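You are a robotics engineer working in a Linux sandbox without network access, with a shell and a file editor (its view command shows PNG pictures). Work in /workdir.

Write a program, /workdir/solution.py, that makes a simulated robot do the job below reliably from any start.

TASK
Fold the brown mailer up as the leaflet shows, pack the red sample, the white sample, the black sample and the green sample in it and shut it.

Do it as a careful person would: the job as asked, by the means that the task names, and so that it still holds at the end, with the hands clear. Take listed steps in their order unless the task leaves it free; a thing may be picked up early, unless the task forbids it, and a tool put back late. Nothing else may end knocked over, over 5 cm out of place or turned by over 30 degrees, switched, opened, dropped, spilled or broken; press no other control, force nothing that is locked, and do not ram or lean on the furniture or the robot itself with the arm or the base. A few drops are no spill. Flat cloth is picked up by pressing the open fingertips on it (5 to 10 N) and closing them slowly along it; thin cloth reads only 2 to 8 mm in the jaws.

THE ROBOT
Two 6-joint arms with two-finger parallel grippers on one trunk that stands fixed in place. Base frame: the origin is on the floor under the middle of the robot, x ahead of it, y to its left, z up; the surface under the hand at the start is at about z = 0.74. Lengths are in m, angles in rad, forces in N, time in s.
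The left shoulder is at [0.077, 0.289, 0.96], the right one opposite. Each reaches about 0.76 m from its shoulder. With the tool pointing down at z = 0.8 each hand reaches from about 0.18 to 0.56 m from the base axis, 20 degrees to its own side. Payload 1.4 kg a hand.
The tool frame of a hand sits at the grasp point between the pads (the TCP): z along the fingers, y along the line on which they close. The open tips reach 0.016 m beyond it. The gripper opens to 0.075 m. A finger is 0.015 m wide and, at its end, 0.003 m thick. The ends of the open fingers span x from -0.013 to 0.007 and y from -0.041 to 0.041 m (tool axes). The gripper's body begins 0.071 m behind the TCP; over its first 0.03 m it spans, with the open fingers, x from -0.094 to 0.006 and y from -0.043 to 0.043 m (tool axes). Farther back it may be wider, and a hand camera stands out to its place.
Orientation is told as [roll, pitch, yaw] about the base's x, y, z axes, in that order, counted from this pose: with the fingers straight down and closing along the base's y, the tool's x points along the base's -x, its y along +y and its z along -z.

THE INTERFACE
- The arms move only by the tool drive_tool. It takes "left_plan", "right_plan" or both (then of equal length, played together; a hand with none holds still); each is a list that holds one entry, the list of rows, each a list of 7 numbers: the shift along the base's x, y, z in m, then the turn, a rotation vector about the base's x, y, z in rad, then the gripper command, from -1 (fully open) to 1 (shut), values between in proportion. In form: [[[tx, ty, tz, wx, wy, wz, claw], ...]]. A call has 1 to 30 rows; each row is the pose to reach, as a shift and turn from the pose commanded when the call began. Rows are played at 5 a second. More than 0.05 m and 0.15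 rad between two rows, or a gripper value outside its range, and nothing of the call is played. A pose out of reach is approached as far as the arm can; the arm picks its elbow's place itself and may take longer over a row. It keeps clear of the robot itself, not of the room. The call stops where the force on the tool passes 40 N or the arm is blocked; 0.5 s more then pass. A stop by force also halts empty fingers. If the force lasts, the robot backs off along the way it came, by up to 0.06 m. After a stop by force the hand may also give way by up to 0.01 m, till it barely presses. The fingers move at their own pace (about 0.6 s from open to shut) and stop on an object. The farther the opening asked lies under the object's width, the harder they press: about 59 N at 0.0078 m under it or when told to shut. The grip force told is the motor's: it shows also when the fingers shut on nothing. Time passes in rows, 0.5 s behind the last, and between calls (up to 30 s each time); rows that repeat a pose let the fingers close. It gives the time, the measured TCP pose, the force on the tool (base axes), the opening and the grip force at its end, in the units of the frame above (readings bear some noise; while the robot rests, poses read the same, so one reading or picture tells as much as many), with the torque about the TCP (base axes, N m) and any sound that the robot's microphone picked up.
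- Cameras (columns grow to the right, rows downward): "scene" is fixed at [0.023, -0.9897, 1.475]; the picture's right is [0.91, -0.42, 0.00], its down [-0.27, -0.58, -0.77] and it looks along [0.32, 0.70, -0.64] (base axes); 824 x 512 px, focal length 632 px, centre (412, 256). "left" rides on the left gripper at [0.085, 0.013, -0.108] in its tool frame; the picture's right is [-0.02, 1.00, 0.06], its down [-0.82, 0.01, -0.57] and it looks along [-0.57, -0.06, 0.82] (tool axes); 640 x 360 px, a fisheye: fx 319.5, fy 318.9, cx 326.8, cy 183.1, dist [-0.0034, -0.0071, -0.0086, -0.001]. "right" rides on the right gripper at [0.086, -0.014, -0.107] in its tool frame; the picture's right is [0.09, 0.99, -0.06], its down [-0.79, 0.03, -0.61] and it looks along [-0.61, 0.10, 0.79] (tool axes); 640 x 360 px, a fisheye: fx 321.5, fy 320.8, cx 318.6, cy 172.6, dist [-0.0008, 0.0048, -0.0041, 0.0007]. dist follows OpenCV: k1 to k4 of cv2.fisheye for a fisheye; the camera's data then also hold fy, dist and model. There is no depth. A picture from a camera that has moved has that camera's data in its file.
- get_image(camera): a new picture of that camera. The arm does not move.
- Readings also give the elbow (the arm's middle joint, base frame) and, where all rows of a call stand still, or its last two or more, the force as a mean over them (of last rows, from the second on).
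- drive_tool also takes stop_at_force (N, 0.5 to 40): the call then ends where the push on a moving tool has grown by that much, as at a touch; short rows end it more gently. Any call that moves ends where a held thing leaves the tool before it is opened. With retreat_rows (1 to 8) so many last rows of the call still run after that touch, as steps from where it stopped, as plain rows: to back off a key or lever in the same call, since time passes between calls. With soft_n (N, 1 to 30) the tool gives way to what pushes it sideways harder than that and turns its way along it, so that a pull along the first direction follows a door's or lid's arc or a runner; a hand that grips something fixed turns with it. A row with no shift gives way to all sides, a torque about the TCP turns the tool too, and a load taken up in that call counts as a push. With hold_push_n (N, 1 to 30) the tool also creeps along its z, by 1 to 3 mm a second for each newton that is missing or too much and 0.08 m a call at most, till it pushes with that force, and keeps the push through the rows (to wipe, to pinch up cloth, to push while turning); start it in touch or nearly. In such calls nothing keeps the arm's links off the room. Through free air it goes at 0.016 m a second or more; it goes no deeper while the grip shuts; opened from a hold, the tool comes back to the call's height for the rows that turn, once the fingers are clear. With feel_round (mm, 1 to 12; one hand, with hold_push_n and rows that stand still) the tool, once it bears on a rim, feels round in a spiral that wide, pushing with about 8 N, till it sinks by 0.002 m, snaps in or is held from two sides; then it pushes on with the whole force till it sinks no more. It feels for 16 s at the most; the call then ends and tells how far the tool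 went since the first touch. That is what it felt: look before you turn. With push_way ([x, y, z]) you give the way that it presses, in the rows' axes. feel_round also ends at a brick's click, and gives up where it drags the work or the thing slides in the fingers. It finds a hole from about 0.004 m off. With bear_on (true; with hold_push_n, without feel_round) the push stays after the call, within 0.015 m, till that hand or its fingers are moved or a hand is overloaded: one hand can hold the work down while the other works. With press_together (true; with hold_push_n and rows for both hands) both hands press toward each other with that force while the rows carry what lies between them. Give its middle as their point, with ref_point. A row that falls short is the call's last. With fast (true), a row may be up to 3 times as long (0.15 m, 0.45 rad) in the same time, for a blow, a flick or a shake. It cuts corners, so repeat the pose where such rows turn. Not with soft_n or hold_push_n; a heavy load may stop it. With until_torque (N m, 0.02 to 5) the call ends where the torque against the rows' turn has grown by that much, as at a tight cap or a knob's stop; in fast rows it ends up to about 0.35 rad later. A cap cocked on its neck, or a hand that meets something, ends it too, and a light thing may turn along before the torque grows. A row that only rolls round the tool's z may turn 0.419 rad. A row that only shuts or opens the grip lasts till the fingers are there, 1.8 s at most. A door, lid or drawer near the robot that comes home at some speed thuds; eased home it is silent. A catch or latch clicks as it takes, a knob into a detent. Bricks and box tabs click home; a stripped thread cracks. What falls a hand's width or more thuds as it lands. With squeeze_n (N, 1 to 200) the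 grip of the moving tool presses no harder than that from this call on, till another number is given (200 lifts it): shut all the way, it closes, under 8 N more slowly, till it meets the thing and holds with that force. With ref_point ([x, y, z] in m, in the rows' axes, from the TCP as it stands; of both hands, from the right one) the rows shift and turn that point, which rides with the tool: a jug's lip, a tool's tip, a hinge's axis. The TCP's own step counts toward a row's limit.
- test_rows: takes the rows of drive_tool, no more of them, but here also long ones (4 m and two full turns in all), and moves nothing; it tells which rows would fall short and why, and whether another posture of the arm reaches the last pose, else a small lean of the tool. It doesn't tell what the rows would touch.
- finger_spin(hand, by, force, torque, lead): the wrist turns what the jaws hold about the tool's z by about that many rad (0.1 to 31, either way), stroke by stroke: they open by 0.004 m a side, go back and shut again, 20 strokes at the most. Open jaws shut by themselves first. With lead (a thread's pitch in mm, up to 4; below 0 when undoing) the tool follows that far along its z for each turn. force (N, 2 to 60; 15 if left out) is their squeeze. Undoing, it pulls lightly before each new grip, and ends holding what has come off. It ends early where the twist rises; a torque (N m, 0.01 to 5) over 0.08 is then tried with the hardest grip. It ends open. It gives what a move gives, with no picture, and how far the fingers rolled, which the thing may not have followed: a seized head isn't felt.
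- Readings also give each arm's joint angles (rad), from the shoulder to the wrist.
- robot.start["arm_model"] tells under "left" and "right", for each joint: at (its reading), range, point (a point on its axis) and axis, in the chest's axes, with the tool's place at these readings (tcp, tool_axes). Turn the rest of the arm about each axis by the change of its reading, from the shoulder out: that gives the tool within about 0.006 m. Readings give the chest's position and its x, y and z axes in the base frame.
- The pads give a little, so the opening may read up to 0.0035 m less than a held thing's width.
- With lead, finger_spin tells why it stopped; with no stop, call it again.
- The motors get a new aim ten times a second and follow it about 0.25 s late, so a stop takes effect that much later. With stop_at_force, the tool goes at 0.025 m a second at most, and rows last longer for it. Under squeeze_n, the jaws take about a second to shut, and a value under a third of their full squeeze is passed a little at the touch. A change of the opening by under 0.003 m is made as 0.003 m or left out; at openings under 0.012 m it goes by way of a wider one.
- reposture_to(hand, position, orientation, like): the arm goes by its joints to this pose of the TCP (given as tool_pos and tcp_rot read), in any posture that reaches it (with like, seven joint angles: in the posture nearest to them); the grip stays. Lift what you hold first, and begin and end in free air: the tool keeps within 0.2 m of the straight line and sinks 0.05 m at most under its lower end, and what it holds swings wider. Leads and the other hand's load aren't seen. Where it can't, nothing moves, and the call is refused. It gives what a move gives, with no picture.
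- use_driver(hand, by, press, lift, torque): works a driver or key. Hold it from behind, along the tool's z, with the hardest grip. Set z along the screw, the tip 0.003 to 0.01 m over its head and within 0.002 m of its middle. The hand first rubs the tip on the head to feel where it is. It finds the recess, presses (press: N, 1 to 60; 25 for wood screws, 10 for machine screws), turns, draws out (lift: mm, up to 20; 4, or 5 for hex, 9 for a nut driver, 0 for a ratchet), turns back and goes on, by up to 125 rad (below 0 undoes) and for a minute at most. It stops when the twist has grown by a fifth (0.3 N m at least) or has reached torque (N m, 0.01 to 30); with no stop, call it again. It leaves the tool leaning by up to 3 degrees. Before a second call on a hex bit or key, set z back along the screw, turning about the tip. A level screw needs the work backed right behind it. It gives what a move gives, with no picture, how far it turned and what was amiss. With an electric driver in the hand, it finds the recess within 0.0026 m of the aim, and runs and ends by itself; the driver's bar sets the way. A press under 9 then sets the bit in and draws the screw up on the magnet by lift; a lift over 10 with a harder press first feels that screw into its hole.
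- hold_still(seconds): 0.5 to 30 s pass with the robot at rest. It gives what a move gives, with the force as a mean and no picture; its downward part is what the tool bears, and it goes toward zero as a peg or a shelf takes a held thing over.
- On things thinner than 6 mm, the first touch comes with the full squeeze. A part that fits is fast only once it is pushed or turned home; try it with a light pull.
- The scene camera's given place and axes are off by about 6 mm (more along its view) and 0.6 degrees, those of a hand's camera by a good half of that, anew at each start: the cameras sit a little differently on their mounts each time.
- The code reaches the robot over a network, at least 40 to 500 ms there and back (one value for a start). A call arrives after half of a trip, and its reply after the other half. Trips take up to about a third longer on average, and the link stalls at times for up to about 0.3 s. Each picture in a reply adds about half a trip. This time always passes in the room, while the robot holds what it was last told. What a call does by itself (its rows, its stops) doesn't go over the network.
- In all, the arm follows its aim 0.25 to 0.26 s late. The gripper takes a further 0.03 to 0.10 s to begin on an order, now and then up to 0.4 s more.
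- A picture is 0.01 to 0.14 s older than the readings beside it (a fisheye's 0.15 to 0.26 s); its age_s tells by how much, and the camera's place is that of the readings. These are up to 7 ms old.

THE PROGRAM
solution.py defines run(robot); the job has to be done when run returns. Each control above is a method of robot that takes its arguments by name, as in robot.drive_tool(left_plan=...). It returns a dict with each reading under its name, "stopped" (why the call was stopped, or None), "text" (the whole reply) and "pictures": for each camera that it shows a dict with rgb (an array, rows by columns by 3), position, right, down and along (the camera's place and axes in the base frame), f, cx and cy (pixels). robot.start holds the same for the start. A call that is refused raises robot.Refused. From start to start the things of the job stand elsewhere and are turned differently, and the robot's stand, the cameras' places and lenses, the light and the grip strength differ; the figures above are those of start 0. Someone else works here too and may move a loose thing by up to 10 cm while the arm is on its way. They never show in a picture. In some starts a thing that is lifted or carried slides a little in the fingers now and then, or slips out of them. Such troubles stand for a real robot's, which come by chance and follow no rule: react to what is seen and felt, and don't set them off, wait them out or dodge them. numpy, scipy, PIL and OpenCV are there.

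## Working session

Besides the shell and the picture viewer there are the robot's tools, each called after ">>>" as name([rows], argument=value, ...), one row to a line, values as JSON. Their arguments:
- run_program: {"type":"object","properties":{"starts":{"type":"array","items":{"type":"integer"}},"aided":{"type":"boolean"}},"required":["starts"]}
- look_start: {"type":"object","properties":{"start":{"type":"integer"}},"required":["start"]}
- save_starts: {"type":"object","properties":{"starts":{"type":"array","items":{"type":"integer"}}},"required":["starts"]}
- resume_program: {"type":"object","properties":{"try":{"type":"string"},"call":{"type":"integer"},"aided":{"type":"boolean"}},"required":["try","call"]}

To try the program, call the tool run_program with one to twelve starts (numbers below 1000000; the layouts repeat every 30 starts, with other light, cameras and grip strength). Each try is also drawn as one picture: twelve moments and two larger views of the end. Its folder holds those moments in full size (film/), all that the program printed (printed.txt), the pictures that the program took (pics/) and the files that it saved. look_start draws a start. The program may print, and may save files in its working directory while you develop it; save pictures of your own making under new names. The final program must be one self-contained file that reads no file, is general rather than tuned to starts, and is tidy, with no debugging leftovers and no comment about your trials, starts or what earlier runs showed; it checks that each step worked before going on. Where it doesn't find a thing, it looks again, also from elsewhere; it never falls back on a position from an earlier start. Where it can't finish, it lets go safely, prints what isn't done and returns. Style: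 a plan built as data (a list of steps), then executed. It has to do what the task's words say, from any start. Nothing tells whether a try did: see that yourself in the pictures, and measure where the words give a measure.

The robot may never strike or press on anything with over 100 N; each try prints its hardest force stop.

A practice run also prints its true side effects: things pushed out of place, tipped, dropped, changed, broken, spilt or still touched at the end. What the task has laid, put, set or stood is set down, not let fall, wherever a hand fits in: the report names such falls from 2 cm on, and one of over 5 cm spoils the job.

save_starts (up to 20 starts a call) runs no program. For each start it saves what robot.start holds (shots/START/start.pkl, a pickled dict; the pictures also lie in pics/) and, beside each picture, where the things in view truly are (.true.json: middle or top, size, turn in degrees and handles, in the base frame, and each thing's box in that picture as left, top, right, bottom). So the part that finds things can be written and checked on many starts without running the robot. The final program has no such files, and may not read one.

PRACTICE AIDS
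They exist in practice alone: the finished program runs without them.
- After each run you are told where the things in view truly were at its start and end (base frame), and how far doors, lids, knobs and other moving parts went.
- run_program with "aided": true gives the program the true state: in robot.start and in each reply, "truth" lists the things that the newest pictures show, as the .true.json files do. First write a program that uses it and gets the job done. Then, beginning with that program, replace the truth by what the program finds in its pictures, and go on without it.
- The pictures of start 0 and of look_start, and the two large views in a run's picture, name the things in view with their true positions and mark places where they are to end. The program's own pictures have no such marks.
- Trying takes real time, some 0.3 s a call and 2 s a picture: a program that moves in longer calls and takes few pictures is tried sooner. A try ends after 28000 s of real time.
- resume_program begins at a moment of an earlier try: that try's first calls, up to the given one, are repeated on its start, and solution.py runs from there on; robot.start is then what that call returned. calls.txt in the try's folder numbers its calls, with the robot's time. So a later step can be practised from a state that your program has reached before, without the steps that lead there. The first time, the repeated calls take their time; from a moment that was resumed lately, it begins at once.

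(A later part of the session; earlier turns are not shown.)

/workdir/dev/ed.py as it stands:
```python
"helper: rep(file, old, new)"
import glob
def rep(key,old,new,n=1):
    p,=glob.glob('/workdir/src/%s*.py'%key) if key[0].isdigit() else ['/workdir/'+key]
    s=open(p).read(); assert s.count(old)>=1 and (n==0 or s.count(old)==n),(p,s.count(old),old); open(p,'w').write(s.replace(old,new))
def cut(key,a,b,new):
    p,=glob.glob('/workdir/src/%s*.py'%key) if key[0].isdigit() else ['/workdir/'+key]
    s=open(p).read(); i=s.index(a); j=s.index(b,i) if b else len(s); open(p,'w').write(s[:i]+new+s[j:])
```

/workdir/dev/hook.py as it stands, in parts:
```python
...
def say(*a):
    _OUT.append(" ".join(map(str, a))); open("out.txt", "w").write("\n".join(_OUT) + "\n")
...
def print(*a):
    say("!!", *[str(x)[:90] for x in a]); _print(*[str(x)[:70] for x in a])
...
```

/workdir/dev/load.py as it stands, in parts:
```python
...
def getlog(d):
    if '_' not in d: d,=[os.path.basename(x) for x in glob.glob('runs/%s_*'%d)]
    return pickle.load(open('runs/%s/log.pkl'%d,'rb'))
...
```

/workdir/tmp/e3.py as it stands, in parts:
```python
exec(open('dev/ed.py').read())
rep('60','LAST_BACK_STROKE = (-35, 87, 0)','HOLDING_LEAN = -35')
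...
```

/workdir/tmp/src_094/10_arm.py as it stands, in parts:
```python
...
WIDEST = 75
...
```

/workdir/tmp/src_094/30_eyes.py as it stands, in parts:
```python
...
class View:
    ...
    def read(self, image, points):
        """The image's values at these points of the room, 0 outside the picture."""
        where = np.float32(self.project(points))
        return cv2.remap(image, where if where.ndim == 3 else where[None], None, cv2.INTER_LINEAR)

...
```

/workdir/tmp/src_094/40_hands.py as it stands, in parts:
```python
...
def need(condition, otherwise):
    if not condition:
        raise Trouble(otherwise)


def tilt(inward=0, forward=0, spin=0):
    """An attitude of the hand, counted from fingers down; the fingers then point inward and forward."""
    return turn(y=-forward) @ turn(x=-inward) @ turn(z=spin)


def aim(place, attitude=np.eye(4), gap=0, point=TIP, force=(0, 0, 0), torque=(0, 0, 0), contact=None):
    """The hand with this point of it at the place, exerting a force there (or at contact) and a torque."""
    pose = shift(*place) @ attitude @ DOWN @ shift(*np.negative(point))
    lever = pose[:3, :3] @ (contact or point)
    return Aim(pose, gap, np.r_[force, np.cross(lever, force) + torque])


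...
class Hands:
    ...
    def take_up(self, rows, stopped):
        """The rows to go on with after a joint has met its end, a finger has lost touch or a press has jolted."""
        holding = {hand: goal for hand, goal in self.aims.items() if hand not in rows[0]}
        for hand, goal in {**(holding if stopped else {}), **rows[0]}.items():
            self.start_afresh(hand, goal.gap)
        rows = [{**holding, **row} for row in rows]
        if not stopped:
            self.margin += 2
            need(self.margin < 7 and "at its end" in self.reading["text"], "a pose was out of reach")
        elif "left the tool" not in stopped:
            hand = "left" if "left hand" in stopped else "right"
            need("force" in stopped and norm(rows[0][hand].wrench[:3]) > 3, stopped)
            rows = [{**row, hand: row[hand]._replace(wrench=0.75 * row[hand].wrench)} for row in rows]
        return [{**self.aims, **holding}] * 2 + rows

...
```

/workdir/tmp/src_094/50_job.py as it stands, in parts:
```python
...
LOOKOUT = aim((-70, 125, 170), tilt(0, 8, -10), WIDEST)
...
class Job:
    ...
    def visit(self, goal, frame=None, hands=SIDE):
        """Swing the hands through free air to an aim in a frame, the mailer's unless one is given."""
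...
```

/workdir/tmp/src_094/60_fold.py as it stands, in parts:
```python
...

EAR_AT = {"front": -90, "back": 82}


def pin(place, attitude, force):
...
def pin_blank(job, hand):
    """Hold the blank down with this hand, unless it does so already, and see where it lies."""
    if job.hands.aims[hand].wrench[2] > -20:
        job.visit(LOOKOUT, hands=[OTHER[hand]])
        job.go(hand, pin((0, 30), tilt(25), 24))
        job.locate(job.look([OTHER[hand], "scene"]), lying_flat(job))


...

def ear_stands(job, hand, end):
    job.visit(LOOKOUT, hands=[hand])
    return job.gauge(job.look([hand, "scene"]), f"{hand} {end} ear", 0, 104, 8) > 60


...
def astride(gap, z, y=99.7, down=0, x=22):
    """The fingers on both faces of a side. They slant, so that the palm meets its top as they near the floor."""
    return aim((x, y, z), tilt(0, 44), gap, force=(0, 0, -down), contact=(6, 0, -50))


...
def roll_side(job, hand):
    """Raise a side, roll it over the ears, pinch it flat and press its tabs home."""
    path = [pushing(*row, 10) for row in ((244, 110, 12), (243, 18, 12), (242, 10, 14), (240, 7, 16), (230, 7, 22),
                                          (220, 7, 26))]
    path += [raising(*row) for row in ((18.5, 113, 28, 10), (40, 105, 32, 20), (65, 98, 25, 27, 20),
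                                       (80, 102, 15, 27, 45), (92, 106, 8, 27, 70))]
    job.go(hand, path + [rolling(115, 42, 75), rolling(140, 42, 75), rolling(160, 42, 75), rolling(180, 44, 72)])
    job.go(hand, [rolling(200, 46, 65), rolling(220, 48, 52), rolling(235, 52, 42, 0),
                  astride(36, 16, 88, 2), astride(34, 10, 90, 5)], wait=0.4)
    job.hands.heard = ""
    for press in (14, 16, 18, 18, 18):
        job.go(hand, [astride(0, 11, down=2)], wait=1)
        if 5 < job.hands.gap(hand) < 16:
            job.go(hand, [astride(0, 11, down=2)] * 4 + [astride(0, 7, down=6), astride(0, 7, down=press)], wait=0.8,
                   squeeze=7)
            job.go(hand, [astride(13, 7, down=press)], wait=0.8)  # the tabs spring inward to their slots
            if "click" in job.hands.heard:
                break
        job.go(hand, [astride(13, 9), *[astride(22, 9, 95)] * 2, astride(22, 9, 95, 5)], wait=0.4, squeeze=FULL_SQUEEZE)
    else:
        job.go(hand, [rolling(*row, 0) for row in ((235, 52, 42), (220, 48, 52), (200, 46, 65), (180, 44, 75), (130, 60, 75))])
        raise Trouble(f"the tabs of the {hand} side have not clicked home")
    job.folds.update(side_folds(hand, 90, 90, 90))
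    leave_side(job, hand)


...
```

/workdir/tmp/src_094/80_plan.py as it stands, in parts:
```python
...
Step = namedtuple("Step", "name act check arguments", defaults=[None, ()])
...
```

```bash
cd /workdir && dev/tr 094_start129 202 207 w | cut -c1-260
```

```text
202 stand_wal R 382,-173,127 g0  | F90
204 roll_side R 383,-64,69 g73  | rT70 rI20 rO90 rfe90 rbe90
205 roll_side L 385,96,71 g62 R 386,-57,42 g42 stopped in row 4 (right hand): the force on the tool passed its limit  | M(389,29,741,2,0) rI39 rT90 F84
206 start_afr  |
207 start_afr  |
```

```bash
cd /workdir && python - <<'E'
exec(open('dev/load.py').read())
L=getlog('094_start129')
for e in L:
    if e['n'] in (204,205): print(e['n'],e['text'][:900]); print()
E
```

```text
204 time_s: 532.9
left_tool_pos: [0.38, 0.1166, 0.8137]
left_tcp_rot: [-0.025, 0.761, 1.583]
left_ft_force: [-2.3, -0.7, 21.3]
left_moment: [0.28, -0.1, -0.06]
left_opening: 0.0618
left_grip_force: 0.1
left_joint angles: [0.117, 0.56, 0.0, 2.211, 0.213, 0.822, 1.773]
left_elbow: [0.219, 0.281, 1.1839]
right_tool_pos: [0.3732, -0.047, 0.8323]
right_tcp_rot: [0.077, -0.539, -0.047]
right_ft_force: [-3.3, -2.3, 1.6]
right_moment: [0.05, -0.03, 0.01]
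right_opening: 0.073
right_grip_force: 0.3
right_joint angles: [0.74, 0.38, 0.0, 2.025, 0.284, 1.885, 0.695]
right_elbow: [0.147, -0.22, 1.2049]
right joints allow a turn about the tool's z of: [1.396, -2.793]
chest position: [-0.0004, -0.0001, 0.9599]
chest axes: [[1.0, 0.0, 0.0003], [0.0, 1.0, 0.0001], [-0.0003, -0.0001, 1.0]]

205 time_s: 534.6
left_tool_pos: [0.3827, 0.1105, 0.8262]
left_tcp_rot: [-0.064, 0.818, 1.541]
left_ft_force: [-0.7, 0.3, 0.3]
left_moment: [-0.05, -0.04, -0.04]
left_opening: 0.0624
left_grip_force: 0.0
left_joint angles: [0.119, 0.552, 0.0, 2.208, 0.197, 0.766, 1.766]
left_elbow: [0.2169, 0.2809, 1.185]
right_tool_pos: [0.3756, -0.0398, 0.8057]
right_tcp_rot: [0.089, -0.557, -0.052]
right_ft_force: [0.0, 0.0, 1.3]
right_moment: [-0.01, -0.01, 0.03]
right_opening: 0.0422
right_grip_force: 1.1
right_joint angles: [0.752, 0.454, 0.0, 2.053, 0.166, 1.894, 0.702]
right_elbow: [0.1589, -0.2071, 1.1969]
right joints allow a turn about the tool's z of: [1.222, -2.793]
chest position: [-0.0001, 0.0, 0.9599]
chest axes: [[1.0, 0.0, 0.0], [0.0, 1.0, 0.0], [0.0, 0.0, 1.0]]
stops so far: 1, the hardest at 40 N
stopped in row 4 (right hand): the force on the tool passed its limit at 40 N (the readings a
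```

```bash
cd /workdir && python - <<'E'
exec(open('dev/ed.py').read())
rep('40','''need("force" in stopped and norm(rows[0][hand].wrench[:3]) > 3, stopped)''','''need("force" in stopped and any(norm(row[hand].wrench[:3]) > 3 for row in rows[:5]), stopped)''')
rep('60','''astride(36, 16, 88, 2), astride(34, 10, 90, 5)], wait=0.4)''','''astride(36, 16, 88, 2), astride(34, 10, 90, 5)], speed=55, wait=0.4)''')
rep('60','''EAR_AT = {"front": -90, "back": 82}
''','''EAR_AT = {"front": -90, "back": 82}
OVER_EARS = aim((-80, 125, 160), tilt(0, -6, -10), WIDEST)
''')
rep('60','''def ear_stands(job, hand, end):
    job.visit(LOOKOUT, hands=[hand])''','''def ear_stands(job, hand, end):
    job.visit(OVER_EARS, hands=[hand])''')
E
python dev/dry2.py 383,0,0 378,-30,-4 405,72,4 405,-30,5 380,60,-5 steps=3-9 | grep -v LID; dev/build from=094_start135:86 last=8
```

```text
== 383,0,0 130s 35 calls
== 378,-30,-4 130s 35 calls
== 405,72,4 130s 35 calls
  LIMIT fold_ear:48 -16 30 right [34 83 14 86 14 32]
  LIMIT fold_ear:49 -1 15 right [35 84 13 73  5 31]
== 405,-30,5 131s 35 calls
== 380,60,-5 130s 35 calls
resume runs/094_start135 86 step 7
```

>>> resume_program(try="094_start135", call=86, aided=true)

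```text
start 135: the program ran to its end; ended at 232 s after 20 calls; force stops 0; side effects: sample box is still touched; sample box left back ear is still touched; picture: runs/095_start135/film.png
truly, at the start (base frame, m): brown mailer middle [0.282, -0.006, 0.75], turned -98.0 degrees; red sample middle [0.395, -0.234, 0.757], turned 172.0 degrees; brown mailer inside top [0.286, -0.006, 0.751], turned -98.0 degrees; white sample middle [0.403, -0.384, 0.757], turned -145.0 degrees; black sample middle [0.498, 0.257, 0.757], turned -149.0 degrees; green sample middle [0.252, 0.331, 0.757], turned 80.0 degrees; white spirit bottle middle [0.307, -0.596, 0.871], turned -115.0 degrees; brown mailer left outer wall middle [0.301, 0.128, 0.75], turned to 0.0 degrees (shut 90.0, open 0.0); brown mailer left wall top middle [0.305, 0.163, 0.75], turned to 0.0 degrees (shut 90.0, open 0.0); brown mailer left inner wall middle [0.31, 0.197, 0.75], turned to 0.0 degrees (shut 90.0, open 0.0); brown mailer left back ear middle [0.393, 0.109, 0.75], turned to 0.0 degrees (shut 90.0, open 0.0); brown mailer left front ear middle [0.206, 0.134, 0.75], turned to -0.0 degrees (shut 90.0, open 0.0); brown mailer back wall middle [0.377, -0.019, 0.75], turned to -0.0 degrees (shut 90.0, open 0.0); brown mailer front wall middle [0.188, 0.007, 0.75], turned to 0.0 degrees (shut 90.0, open 0.0); brown mailer left lid wing middle [0.487, 0.083, 0.75], turned to 0.0 degrees (shut 90.0, open 0.0); brown mailer lid middle [0.47, -0.031, 0.75], turned to -0.0 degrees (shut 90.0, open 0.0)
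truly, at the end (base frame, m): brown mailer middle [0.384, 0.0, 0.75], turned -93.0 degrees; red sample middle [0.281, -0.371, 0.757], turned -108.0 degrees; brown mailer inside top [0.388, -0.001, 0.751], turned -93.0 degrees; white sample middle [0.403, -0.384, 0.757], turned -145.0 degrees; black sample middle [0.498, 0.257, 0.757], turned -149.0 degrees; green sample middle [0.252, 0.331, 0.757], turned 80.0 degrees; brown mailer left outer wall middle [0.391, 0.134, 0.75], turned to 0.0 degrees (shut 90.0, open 0.0); brown mailer back wall middle [0.48, -0.005, 0.75], turned to -0.0 degrees (shut 90.0, open 0.0); brown mailer front wall middle [0.289, 0.004, 0.75], turned to 0.0 degrees (shut 90.0, open 0.0); brown mailer left back ear middle [0.483, 0.095, 0.778], turned to 89.7 degrees (shut 90.0, open 0.0); brown mailer left front ear middle [0.295, 0.104, 0.778], turned to 90.2 degrees (shut 90.0, open 0.0); brown mailer left wall top middle [0.392, 0.169, 0.751], turned to 15.8 degrees (shut 90.0, open 0.0); brown mailer right front ear middle [0.285, -0.096, 0.778], turned to 89.8 degrees (shut 90.0, open 0.0); brown mailer left inner wall middle [0.394, 0.201, 0.764], turned to 7.0 degrees (shut 90.0, open 0.0); brown mailer right back ear middle [0.473, -0.105, 0.778], turned to 89.4 degrees (shut 90.0, open 0.0); brown mailer right outer wall middle [0.377, -0.135, 0.75], turned to 0.0 degrees (shut 90.0, open 0.0)
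truly, parts that move: brown mailer left outer wall turns from 90 (shut) to 0 (open) degrees: 0 at the start, 0 to 0 on the way, 0 at the end; brown mailer left wall top turns from 90 (shut) to 0 (open) degrees: 0 at the start, 0 to 39.1 on the way, 15.8 at the end; brown mailer left inner wall turns from 90 (shut) to 0 (open) degrees: 0 at the start, 0 to 23.6 on the way, 7 at the end; brown mailer left back ear turns from 90 (shut) to 0 (open) degrees: 0 at the start, 0 to 90.6 on the way, 89.7 at the end; brown mailer left front ear turns from 90 (shut) to 0 (open) degrees: -0 at the start, -0 to 91.2 on the way, 90.2 at the end; brown mailer back wall turns from 90 (shut) to 0 (open) degrees: -0 at the start, -0 to -0 on the way, -0 at the end; brown mailer front wall turns from 90 (shut) to 0 (open) degrees: 0 at the start, 0 to 0 on the way, 0 at the end; brown mailer left lid wing turns from 90 (shut) to 0 (open) degrees: 0 at the start, 0 to 0 on the way, 0 at the end
The mailer is folded, packed and shut.
```

```bash
cd /workdir; cat runs/095_start135/out.txt; dev/pics 095_start135 86-110
```

```text
#100 212s 7 fold the right front ear | [383  -4  -3 751] err[-0.9 -3.   0.5  1.2] lfe90 lbe90 lT16 lI7 rfe90
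#106 231s 8 fold the right back ear | [383  -4  -3 751] err[-0.9 -4.   0.5  1.2] rbe89
!! The mailer is folded, packed and shut.
real 105s cpu 1sTraceback (most recent call last):
  File "/workdir/dev/pics", line 9, in <module>
    e=[x for x in L if x['n']==n][0]; y=eyes_at([x for x in L if x['n']>n and x['call']!='get_image'][0] if any(x['n']>n and x['call']!='get_image' for x in L) else e); v=viewat(L,n,y); im=cv2.imdecode(list(e['pictures'].values())[0]['rgb'],1)
                                        ~~~~~~~^^^^^^^^^^^^^^^^^^^^^^^^^^^^^^^^^^^^^^^^^^^^^^^^^^^^^^^^^^^^^^^^^^^^^^^^^^^^^^^^^^^^^^^^^^^^^^^^^^^^^^^^^^^^^^^^^^^^^^^^
  File "<string>", line 26, in eyes_at
KeyError: 'state'
```

```bash
cd /workdir && cat > tmp/x_ear.py <<'E'

def _t(job):
    pin_blank(job, "left")
    for end in EAR_AT:
        job.folds[f"right {end} ear"] = 88
        say(end, ear_stands(job, "right", end), job.folds[f"right {end} ear"])
def make_plan():
    return [Step("t", _t)]
E
dev/build from=094_start135:86 tmp/x_ear.py
```

```text
resume runs/094_start135 86 step 7
```

>>> resume_program(try="094_start135", call=86, aided=true)

```text
start 135: the program ran to its end; ended at 199 s after 14 calls; force stops 0; side effects: sample box is still touched; sample box left back ear is still touched; picture: runs/096_start135/film.png
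truly, at the start (base frame, m): brown mailer middle [0.282, -0.006, 0.75], turned -98.0 degrees; red sample middle [0.395, -0.234, 0.757], turned 172.0 degrees; brown mailer inside top [0.286, -0.006, 0.751], turned -98.0 degrees; white sample middle [0.403, -0.384, 0.757], turned -145.0 degrees; black sample middle [0.498, 0.257, 0.757], turned -149.0 degrees; green sample middle [0.252, 0.331, 0.757], turned 80.0 degrees; white spirit bottle middle [0.307, -0.596, 0.871], turned -115.0 degrees; brown mailer left outer wall middle [0.301, 0.128, 0.75], turned to 0.0 degrees (shut 90.0, open 0.0); brown mailer left wall top middle [0.305, 0.163, 0.75], turned to 0.0 degrees (shut 90.0, open 0.0); brown mailer left inner wall middle [0.31, 0.197, 0.75], turned to 0.0 degrees (shut 90.0, open 0.0); brown mailer left back ear middle [0.393, 0.109, 0.75], turned to 0.0 degrees (shut 90.0, open 0.0); brown mailer left front ear middle [0.206, 0.134, 0.75], turned to -0.0 degrees (shut 90.0, open 0.0); brown mailer back wall middle [0.377, -0.019, 0.75], turned to -0.0 degrees (shut 90.0, open 0.0); brown mailer front wall middle [0.188, 0.007, 0.75], turned to 0.0 degrees (shut 90.0, open 0.0); brown mailer left lid wing middle [0.487, 0.083, 0.75], turned to 0.0 degrees (shut 90.0, open 0.0); brown mailer lid middle [0.47, -0.031, 0.75], turned to -0.0 degrees (shut 90.0, open 0.0)
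truly, at the end (base frame, m): brown mailer middle [0.384, -0.002, 0.75], turned -93.0 degrees; red sample middle [0.281, -0.371, 0.757], turned -108.0 degrees; brown mailer inside top [0.388, -0.002, 0.751], turned -93.0 degrees; white sample middle [0.403, -0.384, 0.757], turned -145.0 degrees; black sample middle [0.498, 0.257, 0.757], turned -149.0 degrees; green sample middle [0.252, 0.331, 0.757], turned 80.0 degrees; brown mailer left outer wall middle [0.39, 0.133, 0.75], turned to 0.0 degrees (shut 90.0, open 0.0); brown mailer back wall middle [0.48, -0.006, 0.75], turned to -0.0 degrees (shut 90.0, open 0.0); brown mailer front wall middle [0.289, 0.002, 0.75], turned to 0.0 degrees (shut 90.0, open 0.0); brown mailer left back ear middle [0.482, 0.094, 0.778], turned to 90.1 degrees (shut 90.0, open 0.0); brown mailer left front ear middle [0.294, 0.102, 0.778], turned to 90.3 degrees (shut 90.0, open 0.0); brown mailer left wall top middle [0.391, 0.168, 0.751], turned to 15.8 degrees (shut 90.0, open 0.0); brown mailer left inner wall middle [0.393, 0.199, 0.763], turned to 7.0 degrees (shut 90.0, open 0.0); brown mailer right outer wall middle [0.378, -0.137, 0.75], turned to 0.0 degrees (shut 90.0, open 0.0); brown mailer right front ear middle [0.284, -0.126, 0.75], turned to 0.0 degrees (shut 90.0, open 0.0); brown mailer right back ear middle [0.472, -0.135, 0.75], turned to 0.0 degrees (shut 90.0, open 0.0)
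truly, parts that move: brown mailer left outer wall turns from 90 (shut) to 0 (open) degrees: 0 at the start, 0 to 0 on the way, 0 at the end; brown mailer left wall top turns from 90 (shut) to 0 (open) degrees: 0 at the start, 0 to 15.8 on the way, 15.8 at the end; brown mailer left inner wall turns from 90 (shut) to 0 (open) degrees: 0 at the start, 0 to 7 on the way, 7 at the end; brown mailer left back ear turns from 90 (shut) to 0 (open) degrees: 0 at the start, 0 to 90.1 on the way, 90.1 at the end; brown mailer left front ear turns from 90 (shut) to 0 (open) degrees: -0 at the start, -0 to 90.3 on the way, 90.3 at the end; brown mailer back wall turns from 90 (shut) to 0 (open) degrees: -0 at the start, -0 to -0 on the way, -0 at the end; brown mailer front wall turns from 90 (shut) to 0 (open) degrees: 0 at the start, 0 to 0 on the way, 0 at the end; brown mailer left lid wing turns from 90 (shut) to 0 (open) degrees: 0 at the start, 0 to 0 on the way, 0 at the end
The mailer is folded, packed and shut.
```

```bash
cd /workdir && cat runs/096_start135/out.txt
```

```text
front False 0
back False 0
#100 198s -1 t | [383  -4  -3 751] err[-0.9 -1.8  0.4  1.2] lfe90 lbe90 lT16 lI7
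!! The mailer is folded, packed and shut.
real 31s cpu 1s
```

```bash
cd /workdir && dev/build && rm -rf tmp/src_097 && cp -r src tmp/src_097
```

```text
(no output)
```

>>> run_program(starts=[136,137,138,139,140,141,142,143,144,145,146,147], aided=true)

```text
start 136: the program ran to its end; ended at 794 s after 377 calls; force stops 0; side effects: none; picture: runs/097_start136/film.png
truly, at the start (base frame, m): brown mailer middle [0.371, 0.135, 0.747], turned -84.0 degrees; red sample middle [0.417, 0.43, 0.754], turned 26.0 degrees; brown mailer inside top [0.375, 0.135, 0.748], turned -84.0 degrees; white sample middle [0.504, -0.138, 0.754], turned -66.0 degrees; black sample middle [0.584, 0.416, 0.754], turned -100.0 degrees; green sample middle [0.381, -0.239, 0.754], turned 178.0 degrees; brown mailer right front ear middle [0.291, -0.003, 0.747], turned to -0.0 degrees (shut 90.0, open 0.0); brown mailer left outer wall middle [0.357, 0.269, 0.747], turned to 0.0 degrees (shut 90.0, open 0.0); brown mailer left front ear middle [0.264, 0.253, 0.747], turned to -0.0 degrees (shut 90.0, open 0.0); brown mailer left wall top middle [0.353, 0.304, 0.747], turned to 0.0 degrees (shut 90.0, open 0.0); brown mailer front wall middle [0.276, 0.125, 0.747], turned to 0.0 degrees (shut 90.0, open 0.0); brown mailer left inner wall middle [0.349, 0.338, 0.747], turned to 0.0 degrees (shut 90.0, open 0.0); brown mailer right wall top middle [0.389, -0.034, 0.747], turned to 0.0 degrees (shut 90.0, open 0.0); brown mailer right outer wall middle [0.385, 0.001, 0.747], turned to 0.0 degrees (shut 90.0, open 0.0); brown mailer right inner wall middle [0.393, -0.068, 0.747], turned to 0.0 degrees (shut 90.0, open 0.0); brown mailer left back ear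 middle [0.451, 0.273, 0.747], turned to 0.0 degrees (shut 90.0, open 0.0)
truly, at the end (base frame, m): brown mailer left wall top middle [0.385, 0.098, 0.81], turned to 88.2 degrees (shut 90.0, open 0.0); brown mailer right wall top middle [0.377, -0.103, 0.81], turned to 89.4 degrees (shut 90.0, open 0.0); brown mailer left lid wing middle [0.385, 0.089, 0.784], turned to 91.2 degrees (shut 90.0, open 0.0); brown mailer right lid wing middle [0.377, -0.094, 0.784], turned to 91.8 degrees (shut 90.0, open 0.0); brown mailer left outer wall middle [0.386, 0.101, 0.779], turned to 89.6 degrees (shut 90.0, open 0.0); brown mailer left inner wall middle [0.385, 0.094, 0.779], turned to 91.1 degrees (shut 90.0, open 0.0); brown mailer right outer wall middle [0.377, -0.106, 0.779], turned to 89.6 degrees (shut 90.0, open 0.0); brown mailer right inner wall middle [0.377, -0.099, 0.779], turned to 89.9 degrees (shut 90.0, open 0.0); brown mailer lid middle [0.382, -0.003, 0.808], turned to 90.9 degrees (shut 90.0, open 0.0); brown mailer front wall middle [0.317, 0.0, 0.778], turned to 89.2 degrees (shut 90.0, open 0.0); brown mailer tuck flap middle [0.32, 0.0, 0.777], turned to 88.7 degrees (shut 90.0, open 0.0); brown mailer back wall middle [0.445, -0.005, 0.779], turned to 91.2 degrees (shut 90.0, open 0.0); glue bottle middle [0.383, -0.425, 0.833], turned -26.0 degrees; white spirit bottle middle [0.547, -0.373, 0.869], turned 167.0 degrees
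truly, parts that move: brown mailer right front ear turns from 90 (shut) to 0 (open) degrees: -0 at the start, -0 to 90.8 on the way, 89.6 at the end; brown mailer left outer wall turns from 90 (shut) to 0 (open) degrees: 0 at the start, 0 to 90.4 on the way, 89.6 at the end; brown mailer left front ear turns from 90 (shut) to 0 (open) degrees: -0 at the start, -0 to 93.2 on the way, 89.6 at the end; brown mailer left wall top turns from 90 (shut) to 0 (open) degrees: 0 at the start, 0 to 98 on the way, 88.2 at the end; brown mailer front wall turns from 90 (shut) to 0 (open) degrees: 0 at the start, 0 to 92.1 on the way, 89.2 at the end; brown mailer left inner wall turns from 90 (shut) to 0 (open) degrees: 0 at the start, 0 to 109.7 on the way, 91.1 at the end; brown mailer right wall top turns from 90 (shut) to 0 (open) degrees: 0 at the start, -0.1 to 97.4 on the way, 89.4 at the end; brown mailer right outer wall turns from 90 (shut) to 0 (open) degrees: 0 at the start, 0 to 90.4 on the way, 89.6 at the end
pack the white sample: the white sample is not in the fingers
The mailer is folded, packed and shut.

start 137: the program ran to its end; ended at 697 s after 337 calls; force stops 0; side effects: none; picture: runs/097_start137/film.png
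truly, at the start (base frame, m): brown mailer middle [0.441, -0.012, 0.734], turned -63.0 degrees; red sample middle [0.422, 0.407, 0.742], turned 148.0 degrees; brown mailer inside top [0.444, -0.01, 0.736], turned -63.0 degrees; white sample middle [0.416, -0.38, 0.742], turned -139.0 degrees; black sample middle [0.603, -0.263, 0.742], turned 141.0 degrees; green sample middle [0.517, 0.302, 0.742], turned -174.0 degrees; brown mailer left inner wall middle [0.348, 0.17, 0.734], turned to 0.0 degrees (shut 90.0, open 0.0); brown mailer left wall top middle [0.363, 0.14, 0.734], turned to 0.0 degrees (shut 90.0, open 0.0); brown mailer right front ear middle [0.415, -0.169, 0.734], turned to -0.0 degrees (shut 90.0, open 0.0); brown mailer left outer wall middle [0.379, 0.109, 0.734], turned to 0.0 degrees (shut 90.0, open 0.0); brown mailer front wall middle [0.356, -0.055, 0.734], turned to 0.0 degrees (shut 90.0, open 0.0); brown mailer left back ear middle [0.466, 0.146, 0.734], turned to 0.0 degrees (shut 90.0, open 0.0); brown mailer left front ear middle [0.298, 0.06, 0.734], turned to -0.0 degrees (shut 90.0, open 0.0); brown mailer right outer wall middle [0.502, -0.132, 0.734], turned to 0.0 degrees (shut 90.0, open 0.0); brown mailer right wall top middle [0.518, -0.163, 0.734], turned to 0.0 degrees (shut 90.0, open 0.0); brown mailer right inner wall middle [0.534, -0.193, 0.734], turned to 0.0 degrees (shut 90.0, open 0.0)
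truly, at the end (base frame, m): brown mailer left wall top middle [0.387, 0.095, 0.798], turned to 87.4 degrees (shut 90.0, open 0.0); brown mailer right wall top middle [0.387, -0.106, 0.797], turned to 89.3 degrees (shut 90.0, open 0.0); brown mailer right lid wing middle [0.387, -0.097, 0.772], turned to 90.6 degrees (shut 90.0, open 0.0); brown mailer left lid wing middle [0.387, 0.086, 0.772], turned to 91.6 degrees (shut 90.0, open 0.0); brown mailer right outer wall middle [0.387, -0.109, 0.766], turned to 89.6 degrees (shut 90.0, open 0.0); brown mailer left outer wall middle [0.387, 0.098, 0.766], turned to 89.6 degrees (shut 90.0, open 0.0); brown mailer left inner wall middle [0.387, 0.091, 0.767], turned to 91.9 degrees (shut 90.0, open 0.0); brown mailer right inner wall middle [0.387, -0.102, 0.766], turned to 90.1 degrees (shut 90.0, open 0.0); brown mailer lid middle [0.387, -0.005, 0.795], turned to 90.9 degrees (shut 90.0, open 0.0); brown mailer front wall middle [0.323, -0.005, 0.766], turned to 89.2 degrees (shut 90.0, open 0.0); brown mailer tuck flap middle [0.326, -0.005, 0.765], turned to 88.7 degrees (shut 90.0, open 0.0); brown mailer back wall middle [0.451, -0.005, 0.766], turned to 91.2 degrees (shut 90.0, open 0.0)
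truly, parts that move: brown mailer left inner wall turns from 90 (shut) to 0 (open) degrees: 0 at the start, 0 to 111.3 on the way, 91.9 at the end; brown mailer left wall top turns from 90 (shut) to 0 (open) degrees: 0 at the start, 0 to 98.2 on the way, 87.4 at the end; brown mailer right front ear turns from 90 (shut) to 0 (open) degrees: -0 at the start, -0 to 90.8 on the way, 89.6 at the end; brown mailer left outer wall turns from 90 (shut) to 0 (open) degrees: 0 at the start, 0 to 90.4 on the way, 89.6 at the end; brown mailer front wall turns from 90 (shut) to 0 (open) degrees: 0 at the start, 0 to 90.9 on the way, 89.2 at the end; brown mailer left back ear turns from 90 (shut) to 0 (open) degrees: 0 at the start, 0 to 94.5 on the way, 89.6 at the end; brown mailer left front ear turns from 90 (shut) to 0 (open) degrees: -0 at the start, -0 to 91.4 on the way, 89.6 at the end; brown mailer right outer wall turns from 90 (shut) to 0 (open) degrees: 0 at the start, 0 to 90.3 on the way, 89.6 at the end
The mailer is folded, packed and shut.

start 138: the program ran to its end; ended at 929 s after 378 calls; force stops 0; side effects: none; picture: runs/097_start138/film.png
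truly, at the start (base frame, m): brown mailer middle [0.39, -0.097, 0.732], turned -93.0 degrees; red sample middle [0.475, 0.283, 0.739], turned 169.0 degrees; brown mailer inside top [0.394, -0.097, 0.733], turned -93.0 degrees; white sample middle [0.335, 0.281, 0.739], turned 132.0 degrees; black sample middle [0.475, -0.36, 0.739], turned 141.0 degrees; green sample middle [0.384, -0.38, 0.739], turned -158.0 degrees; brown mailer left front ear middle [0.302, 0.036, 0.732], turned to -0.0 degrees (shut 90.0, open 0.0); brown mailer left inner wall middle [0.4, 0.107, 0.732], turned to 0.0 degrees (shut 90.0, open 0.0); brown mailer left wall top middle [0.398, 0.073, 0.732], turned to 0.0 degrees (shut 90.0, open 0.0); brown mailer left outer wall middle [0.397, 0.038, 0.732], turned to 0.0 degrees (shut 90.0, open 0.0); brown mailer right wall top middle [0.382, -0.266, 0.732], turned to 0.0 degrees (shut 90.0, open 0.0); brown mailer right outer wall middle [0.384, -0.232, 0.732], turned to 0.0 degrees (shut 90.0, open 0.0); brown mailer right inner wall middle [0.381, -0.301, 0.732], turned to 0.0 degrees (shut 90.0, open 0.0); brown mailer right front ear middle [0.29, -0.221, 0.732], turned to -0.0 degrees (shut 90.0, open 0.0); brown mailer left back ear middle [0.49, 0.027, 0.732], turned to 0.0 degrees (shut 90.0, open 0.0); brown mailer right back ear middle [0.478, -0.23, 0.732], turned to 0.0 degrees (shut 90.0, open 0.0)
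truly, at the end (base frame, m): brown mailer left wall top middle [0.387, 0.099, 0.795], turned to 89.8 degrees (shut 90.0, open 0.0); brown mailer right wall top middle [0.39, -0.101, 0.795], turned to 89.0 degrees (shut 90.0, open 0.0); brown mailer left lid wing middle [0.387, 0.09, 0.769], turned to 92.4 degrees (shut 90.0, open 0.0); brown mailer left outer wall middle [0.386, 0.102, 0.764], turned to 89.6 degrees (shut 90.0, open 0.0); brown mailer right lid wing middle [0.389, -0.092, 0.769], turned to 93.1 degrees (shut 90.0, open 0.0); brown mailer left inner wall middle [0.387, 0.095, 0.764], turned to 89.5 degrees (shut 90.0, open 0.0); brown mailer right outer wall middle [0.39, -0.105, 0.764], turned to 89.6 degrees (shut 90.0, open 0.0); brown mailer right inner wall middle [0.39, -0.097, 0.764], turned to 90.4 degrees (shut 90.0, open 0.0); brown mailer lid middle [0.388, -0.001, 0.793], turned to 90.9 degrees (shut 90.0, open 0.0); brown mailer front wall middle [0.324, -0.002, 0.763], turned to 89.2 degrees (shut 90.0, open 0.0); brown mailer tuck flap middle [0.327, -0.002, 0.762], turned to 88.7 degrees (shut 90.0, open 0.0); brown mailer back wall middle [0.451, 0.0, 0.764], turned to 91.2 degrees (shut 90.0, open 0.0); glue bottle middle [0.374, 0.443, 0.818], turned -132.0 degrees; white spirit bottle middle [0.678, 0.36, 0.854], turned -37.0 degrees
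truly, parts that move: brown mailer left front ear turns from 90 (shut) to 0 (open) degrees: -0 at the start, -0 to 95.7 on the way, 89.6 at the end; brown mailer left inner wall turns from 90 (shut) to 0 (open) degrees: 0 at the start, 0 to 109.1 on the way, 89.5 at the end; brown mailer left wall top turns from 90 (shut) to 0 (open) degrees: 0 at the start, -0.1 to 98 on the way, 89.8 at the end; brown mailer left outer wall turns from 90 (shut) to 0 (open) degrees: 0 at the start, 0 to 90.4 on the way, 89.6 at the end; brown mailer right wall top turns from 90 (shut) to 0 (open) degrees: 0 at the start, 0 to 97.7 on the way, 89 at the end; brown mailer right outer wall turns from 90 (shut) to 0 (open) degrees: 0 at the start, 0 to 90.3 on the way, 89.6 at the end; brown mailer right inner wall turns from 90 (shut) to 0 (open) degrees: 0 at the start, 0 to 110.2 on the way, 90.4 at the end; brown mailer right front ear turns from 90 (shut) to 0 (open) degrees: -0 at the start, -0 to 91.1 on the way, 89.6 at the end
pack the red sample: the red sample is not where it was seen
The mailer is folded, packed and shut.

start 139: the program ran to its end; ended at 925 s after 393 calls; force stops 0; side effects: none; picture: runs/097_start139/film.png
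truly, at the start (base frame, m): brown mailer middle [0.429, -0.001, 0.748], turned 113.0 degrees; red sample middle [0.403, -0.381, 0.755], turned 12.0 degrees; brown mailer inside top [0.425, -0.003, 0.749], turned 113.0 degrees; white sample middle [0.63, 0.14, 0.755], turned 139.0 degrees; black sample middle [0.37, 0.282, 0.755], turned 146.0 degrees; green sample middle [0.347, -0.462, 0.755], turned 26.0 degrees; brown mailer left lid wing middle [0.299, -0.183, 0.748], turned to 0.0 degrees (shut 90.0, open 0.0); brown mailer left back ear middle [0.393, -0.157, 0.748], turned to 0.0 degrees (shut 90.0, open 0.0); brown mailer lid middle [0.255, -0.076, 0.748], turned to -0.0 degrees (shut 90.0, open 0.0); brown mailer tuck flap middle [0.172, -0.112, 0.748], turned to -0.0 degrees (shut 90.0, open 0.0); brown mailer back wall middle [0.341, -0.039, 0.748], turned to -0.0 degrees (shut 90.0, open 0.0); brown mailer left outer wall middle [0.482, -0.125, 0.748], turned to 0.0 degrees (shut 90.0, open 0.0); brown mailer right inner wall middle [0.348, 0.186, 0.748], turned to 0.0 degrees (shut 90.0, open 0.0); brown mailer left wall top middle [0.496, -0.157, 0.748], turned to 0.0 degrees (shut 90.0, open 0.0); brown mailer left inner wall middle [0.51, -0.189, 0.748], turned to 0.0 degrees (shut 90.0, open 0.0); brown mailer right lid wing middle [0.208, 0.029, 0.748], turned to 0.0 degrees (shut 90.0, open 0.0)
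truly, at the end (base frame, m): brown mailer left wall top middle [0.383, 0.1, 0.811], turned to 90.1 degrees (shut 90.0, open 0.0); brown mailer right wall top middle [0.387, -0.101, 0.811], turned to 84.2 degrees (shut 90.0, open 0.0); brown mailer left lid wing middle [0.383, 0.091, 0.785], turned to 92.2 degrees (shut 90.0, open 0.0); brown mailer right lid wing middle [0.386, -0.091, 0.785], turned to 92.4 degrees (shut 90.0, open 0.0); brown mailer left outer wall middle [0.383, 0.103, 0.78], turned to 89.6 degrees (shut 90.0, open 0.0); brown mailer left inner wall middle [0.383, 0.096, 0.78], turned to 89.3 degrees (shut 90.0, open 0.0); brown mailer right outer wall middle [0.387, -0.104, 0.78], turned to 89.6 degrees (shut 90.0, open 0.0); brown mailer right inner wall middle [0.387, -0.097, 0.78], turned to 95.1 degrees (shut 90.0, open 0.0); brown mailer lid middle [0.385, 0.0, 0.808], turned to 90.9 degrees (shut 90.0, open 0.0); brown mailer front wall middle [0.321, -0.002, 0.779], turned to 89.2 degrees (shut 90.0, open 0.0); brown mailer tuck flap middle [0.324, -0.001, 0.778], turned to 88.7 degrees (shut 90.0, open 0.0); brown mailer back wall middle [0.448, 0.001, 0.779], turned to 91.2 degrees (shut 90.0, open 0.0)
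truly, parts that move: brown mailer left lid wing turns from 90 (shut) to 0 (open) degrees: 0 at the start, -0.1 to 172 on the way, 92.2 at the end; brown mailer left back ear turns from 90 (shut) to 0 (open) degrees: 0 at the start, 0 to 93.1 on the way, 89.6 at the end; brown mailer lid turns from 90 (shut) to 0 (open) degrees: -0 at the start, -1.2 to 90.9 on the way, 90.9 at the end; brown mailer tuck flap turns from 90 (shut) to 0 (open) degrees: -0 at the start, -0 to 118.7 on the way, 88.7 at the end; brown mailer back wall turns from 90 (shut) to 0 (open) degrees: -0 at the start, -0 to 91.2 on the way, 91.2 at the end; brown mailer left outer wall turns from 90 (shut) to 0 (open) degrees: 0 at the start, 0 to 90.4 on the way, 89.6 at the end; brown mailer right inner wall turns from 90 (shut) to 0 (open) degrees: 0 at the start, 0 to 111.4 on the way, 95.1 at the end; brown mailer left wall top turns from 90 (shut) to 0 (open) degrees: 0 at the start, 0 to 98.4 on the way, 90.1 at the end
The mailer is folded, packed and shut.

start 140: the program ran to its end; ended at 776 s after 360 calls; force stops 0; side effects: none; picture: runs/097_start140/film.png
truly, at the start (base frame, m): brown mailer middle [0.36, -0.091, 0.732], turned -94.0 degrees; red sample middle [0.654, 0.041, 0.739], turned 7.0 degrees; brown mailer inside top [0.364, -0.092, 0.733], turned -94.0 degrees; white sample middle [0.482, -0.351, 0.739], turned -74.0 degrees; black sample middle [0.443, -0.503, 0.739], turned 165.0 degrees; green sample middle [0.549, 0.252, 0.739], turned -143.0 degrees; brown mailer right wall top middle [0.349, -0.261, 0.732], turned to 0.0 degrees (shut 90.0, open 0.0); brown mailer right outer wall middle [0.351, -0.226, 0.732], turned to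 0.0 degrees (shut 90.0, open 0.0); brown mailer right inner wall middle [0.347, -0.295, 0.732], turned to 0.0 degrees (shut 90.0, open 0.0); brown mailer right front ear middle [0.258, -0.214, 0.732], turned to -0.0 degrees (shut 90.0, open 0.0); brown mailer right back ear middle [0.446, -0.226, 0.732], turned to 0.0 degrees (shut 90.0, open 0.0); brown mailer front wall middle [0.265, -0.085, 0.732], turned to 0.0 degrees (shut 90.0, open 0.0); brown mailer back wall middle [0.456, -0.097, 0.732], turned to -0.0 degrees (shut 90.0, open 0.0); brown mailer right lid wing middle [0.543, -0.219, 0.732], turned to 0.0 degrees (shut 90.0, open 0.0); brown mailer lid middle [0.549, -0.103, 0.732], turned to -0.0 degrees (shut 90.0, open 0.0); brown mailer left front ear middle [0.274, 0.043, 0.732], turned to -0.0 degrees (shut 90.0, open 0.0)
truly, at the end (base frame, m): brown mailer right wall top middle [0.385, -0.106, 0.795], turned to 90.6 degrees (shut 90.0, open 0.0); brown mailer left wall top middle [0.384, 0.094, 0.795], turned to 89.0 degrees (shut 90.0, open 0.0); brown mailer right front ear middle [0.349, -0.106, 0.762], turned to 89.6 degrees (shut 90.0, open 0.0); brown mailer right lid wing middle [0.385, -0.098, 0.769], turned to 91.4 degrees (shut 90.0, open 0.0); brown mailer left lid wing middle [0.384, 0.086, 0.769], turned to 90.2 degrees (shut 90.0, open 0.0); brown mailer right outer wall middle [0.385, -0.11, 0.763], turned to 89.6 degrees (shut 90.0, open 0.0); brown mailer left outer wall middle [0.384, 0.097, 0.763], turned to 89.6 degrees (shut 90.0, open 0.0); brown mailer right inner wall middle [0.385, -0.102, 0.764], turned to 88.8 degrees (shut 90.0, open 0.0); brown mailer left inner wall middle [0.384, 0.09, 0.764], turned to 90.3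 degrees (shut 90.0, open 0.0); brown mailer lid middle [0.385, -0.006, 0.792], turned to 91.0 degrees (shut 90.0, open 0.0); brown mailer front wall middle [0.32, -0.006, 0.763], turned to 89.2 degrees (shut 90.0, open 0.0); brown mailer tuck flap middle [0.323, -0.006, 0.762], turned to 88.6 degrees (shut 90.0, open 0.0); brown mailer back wall middle [0.448, -0.006, 0.763], turned to 91.1 degrees (shut 90.0, open 0.0)
truly, parts that move: brown mailer right wall top turns from 90 (shut) to 0 (open) degrees: 0 at the start, 0 to 97.8 on the way, 90.6 at the end; brown mailer right outer wall turns from 90 (shut) to 0 (open) degrees: 0 at the start, 0 to 90.3 on the way, 89.6 at the end; brown mailer right inner wall turns from 90 (shut) to 0 (open) degrees: 0 at the start, 0 to 110 on the way, 88.8 at the end; brown mailer right front ear turns from 90 (shut) to 0 (open) degrees: -0 at the start, -0 to 90.9 on the way, 89.6 at the end; brown mailer right back ear turns from 90 (shut) to 0 (open) degrees: 0 at the start, 0 to 90.6 on the way, 89.6 at the end; brown mailer front wall turns from 90 (shut) to 0 (open) degrees: 0 at the start, 0 to 92 on the way, 89.2 at the end; brown mailer back wall turns from 90 (shut) to 0 (open) degrees: -0 at the start, -0 to 91.2 on the way, 91.1 at the end; brown mailer right lid wing turns from 90 (shut) to 0 (open) degrees: 0 at the start, 0 to 172 on the way, 91.4 at the end
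pack the white sample: the white sample is not where it was seen
pack the white sample: the white sample is not where it was seen
The mailer is folded, packed and shut.

start 141: the program ran to its end; ended at 935 s after 457 calls; force stops 0; side effects: none; picture: runs/097_start141/film.png
truly, at the start (base frame, m): brown mailer middle [0.388, 0.019, 0.742], turned -107.0 degrees; red sample middle [0.429, 0.331, 0.749], turned -162.0 degrees; brown mailer inside top [0.392, 0.017, 0.743], turned -107.0 degrees; white sample middle [0.278, -0.354, 0.749], turned -44.0 degrees; black sample middle [0.31, -0.26, 0.749], turned 48.0 degrees; green sample middle [0.304, 0.377, 0.749], turned 18.0 degrees; brown mailer right outer wall middle [0.348, -0.11, 0.742], turned to 0.0 degrees (shut 90.0, open 0.0); brown mailer right wall top middle [0.338, -0.144, 0.742], turned to 0.0 degrees (shut 90.0, open 0.0); brown mailer right front ear middle [0.26, -0.076, 0.742], turned to -0.0 degrees (shut 90.0, open 0.0); brown mailer right inner wall middle [0.327, -0.176, 0.742], turned to 0.0 degrees (shut 90.0, open 0.0); brown mailer right back ear middle [0.44, -0.132, 0.742], turned to 0.0 degrees (shut 90.0, open 0.0); brown mailer front wall middle [0.297, 0.047, 0.742], turned to 0.0 degrees (shut 90.0, open 0.0); brown mailer back wall middle [0.48, -0.01, 0.742], turned to -0.0 degrees (shut 90.0, open 0.0); brown mailer left front ear middle [0.337, 0.169, 0.742], turned to -0.0 degrees (shut 90.0, open 0.0); brown mailer right lid wing middle [0.536, -0.149, 0.742], turned to 0.0 degrees (shut 90.0, open 0.0); brown mailer left outer wall middle [0.429, 0.147, 0.742], turned to 0.0 degrees (shut 90.0, open 0.0)
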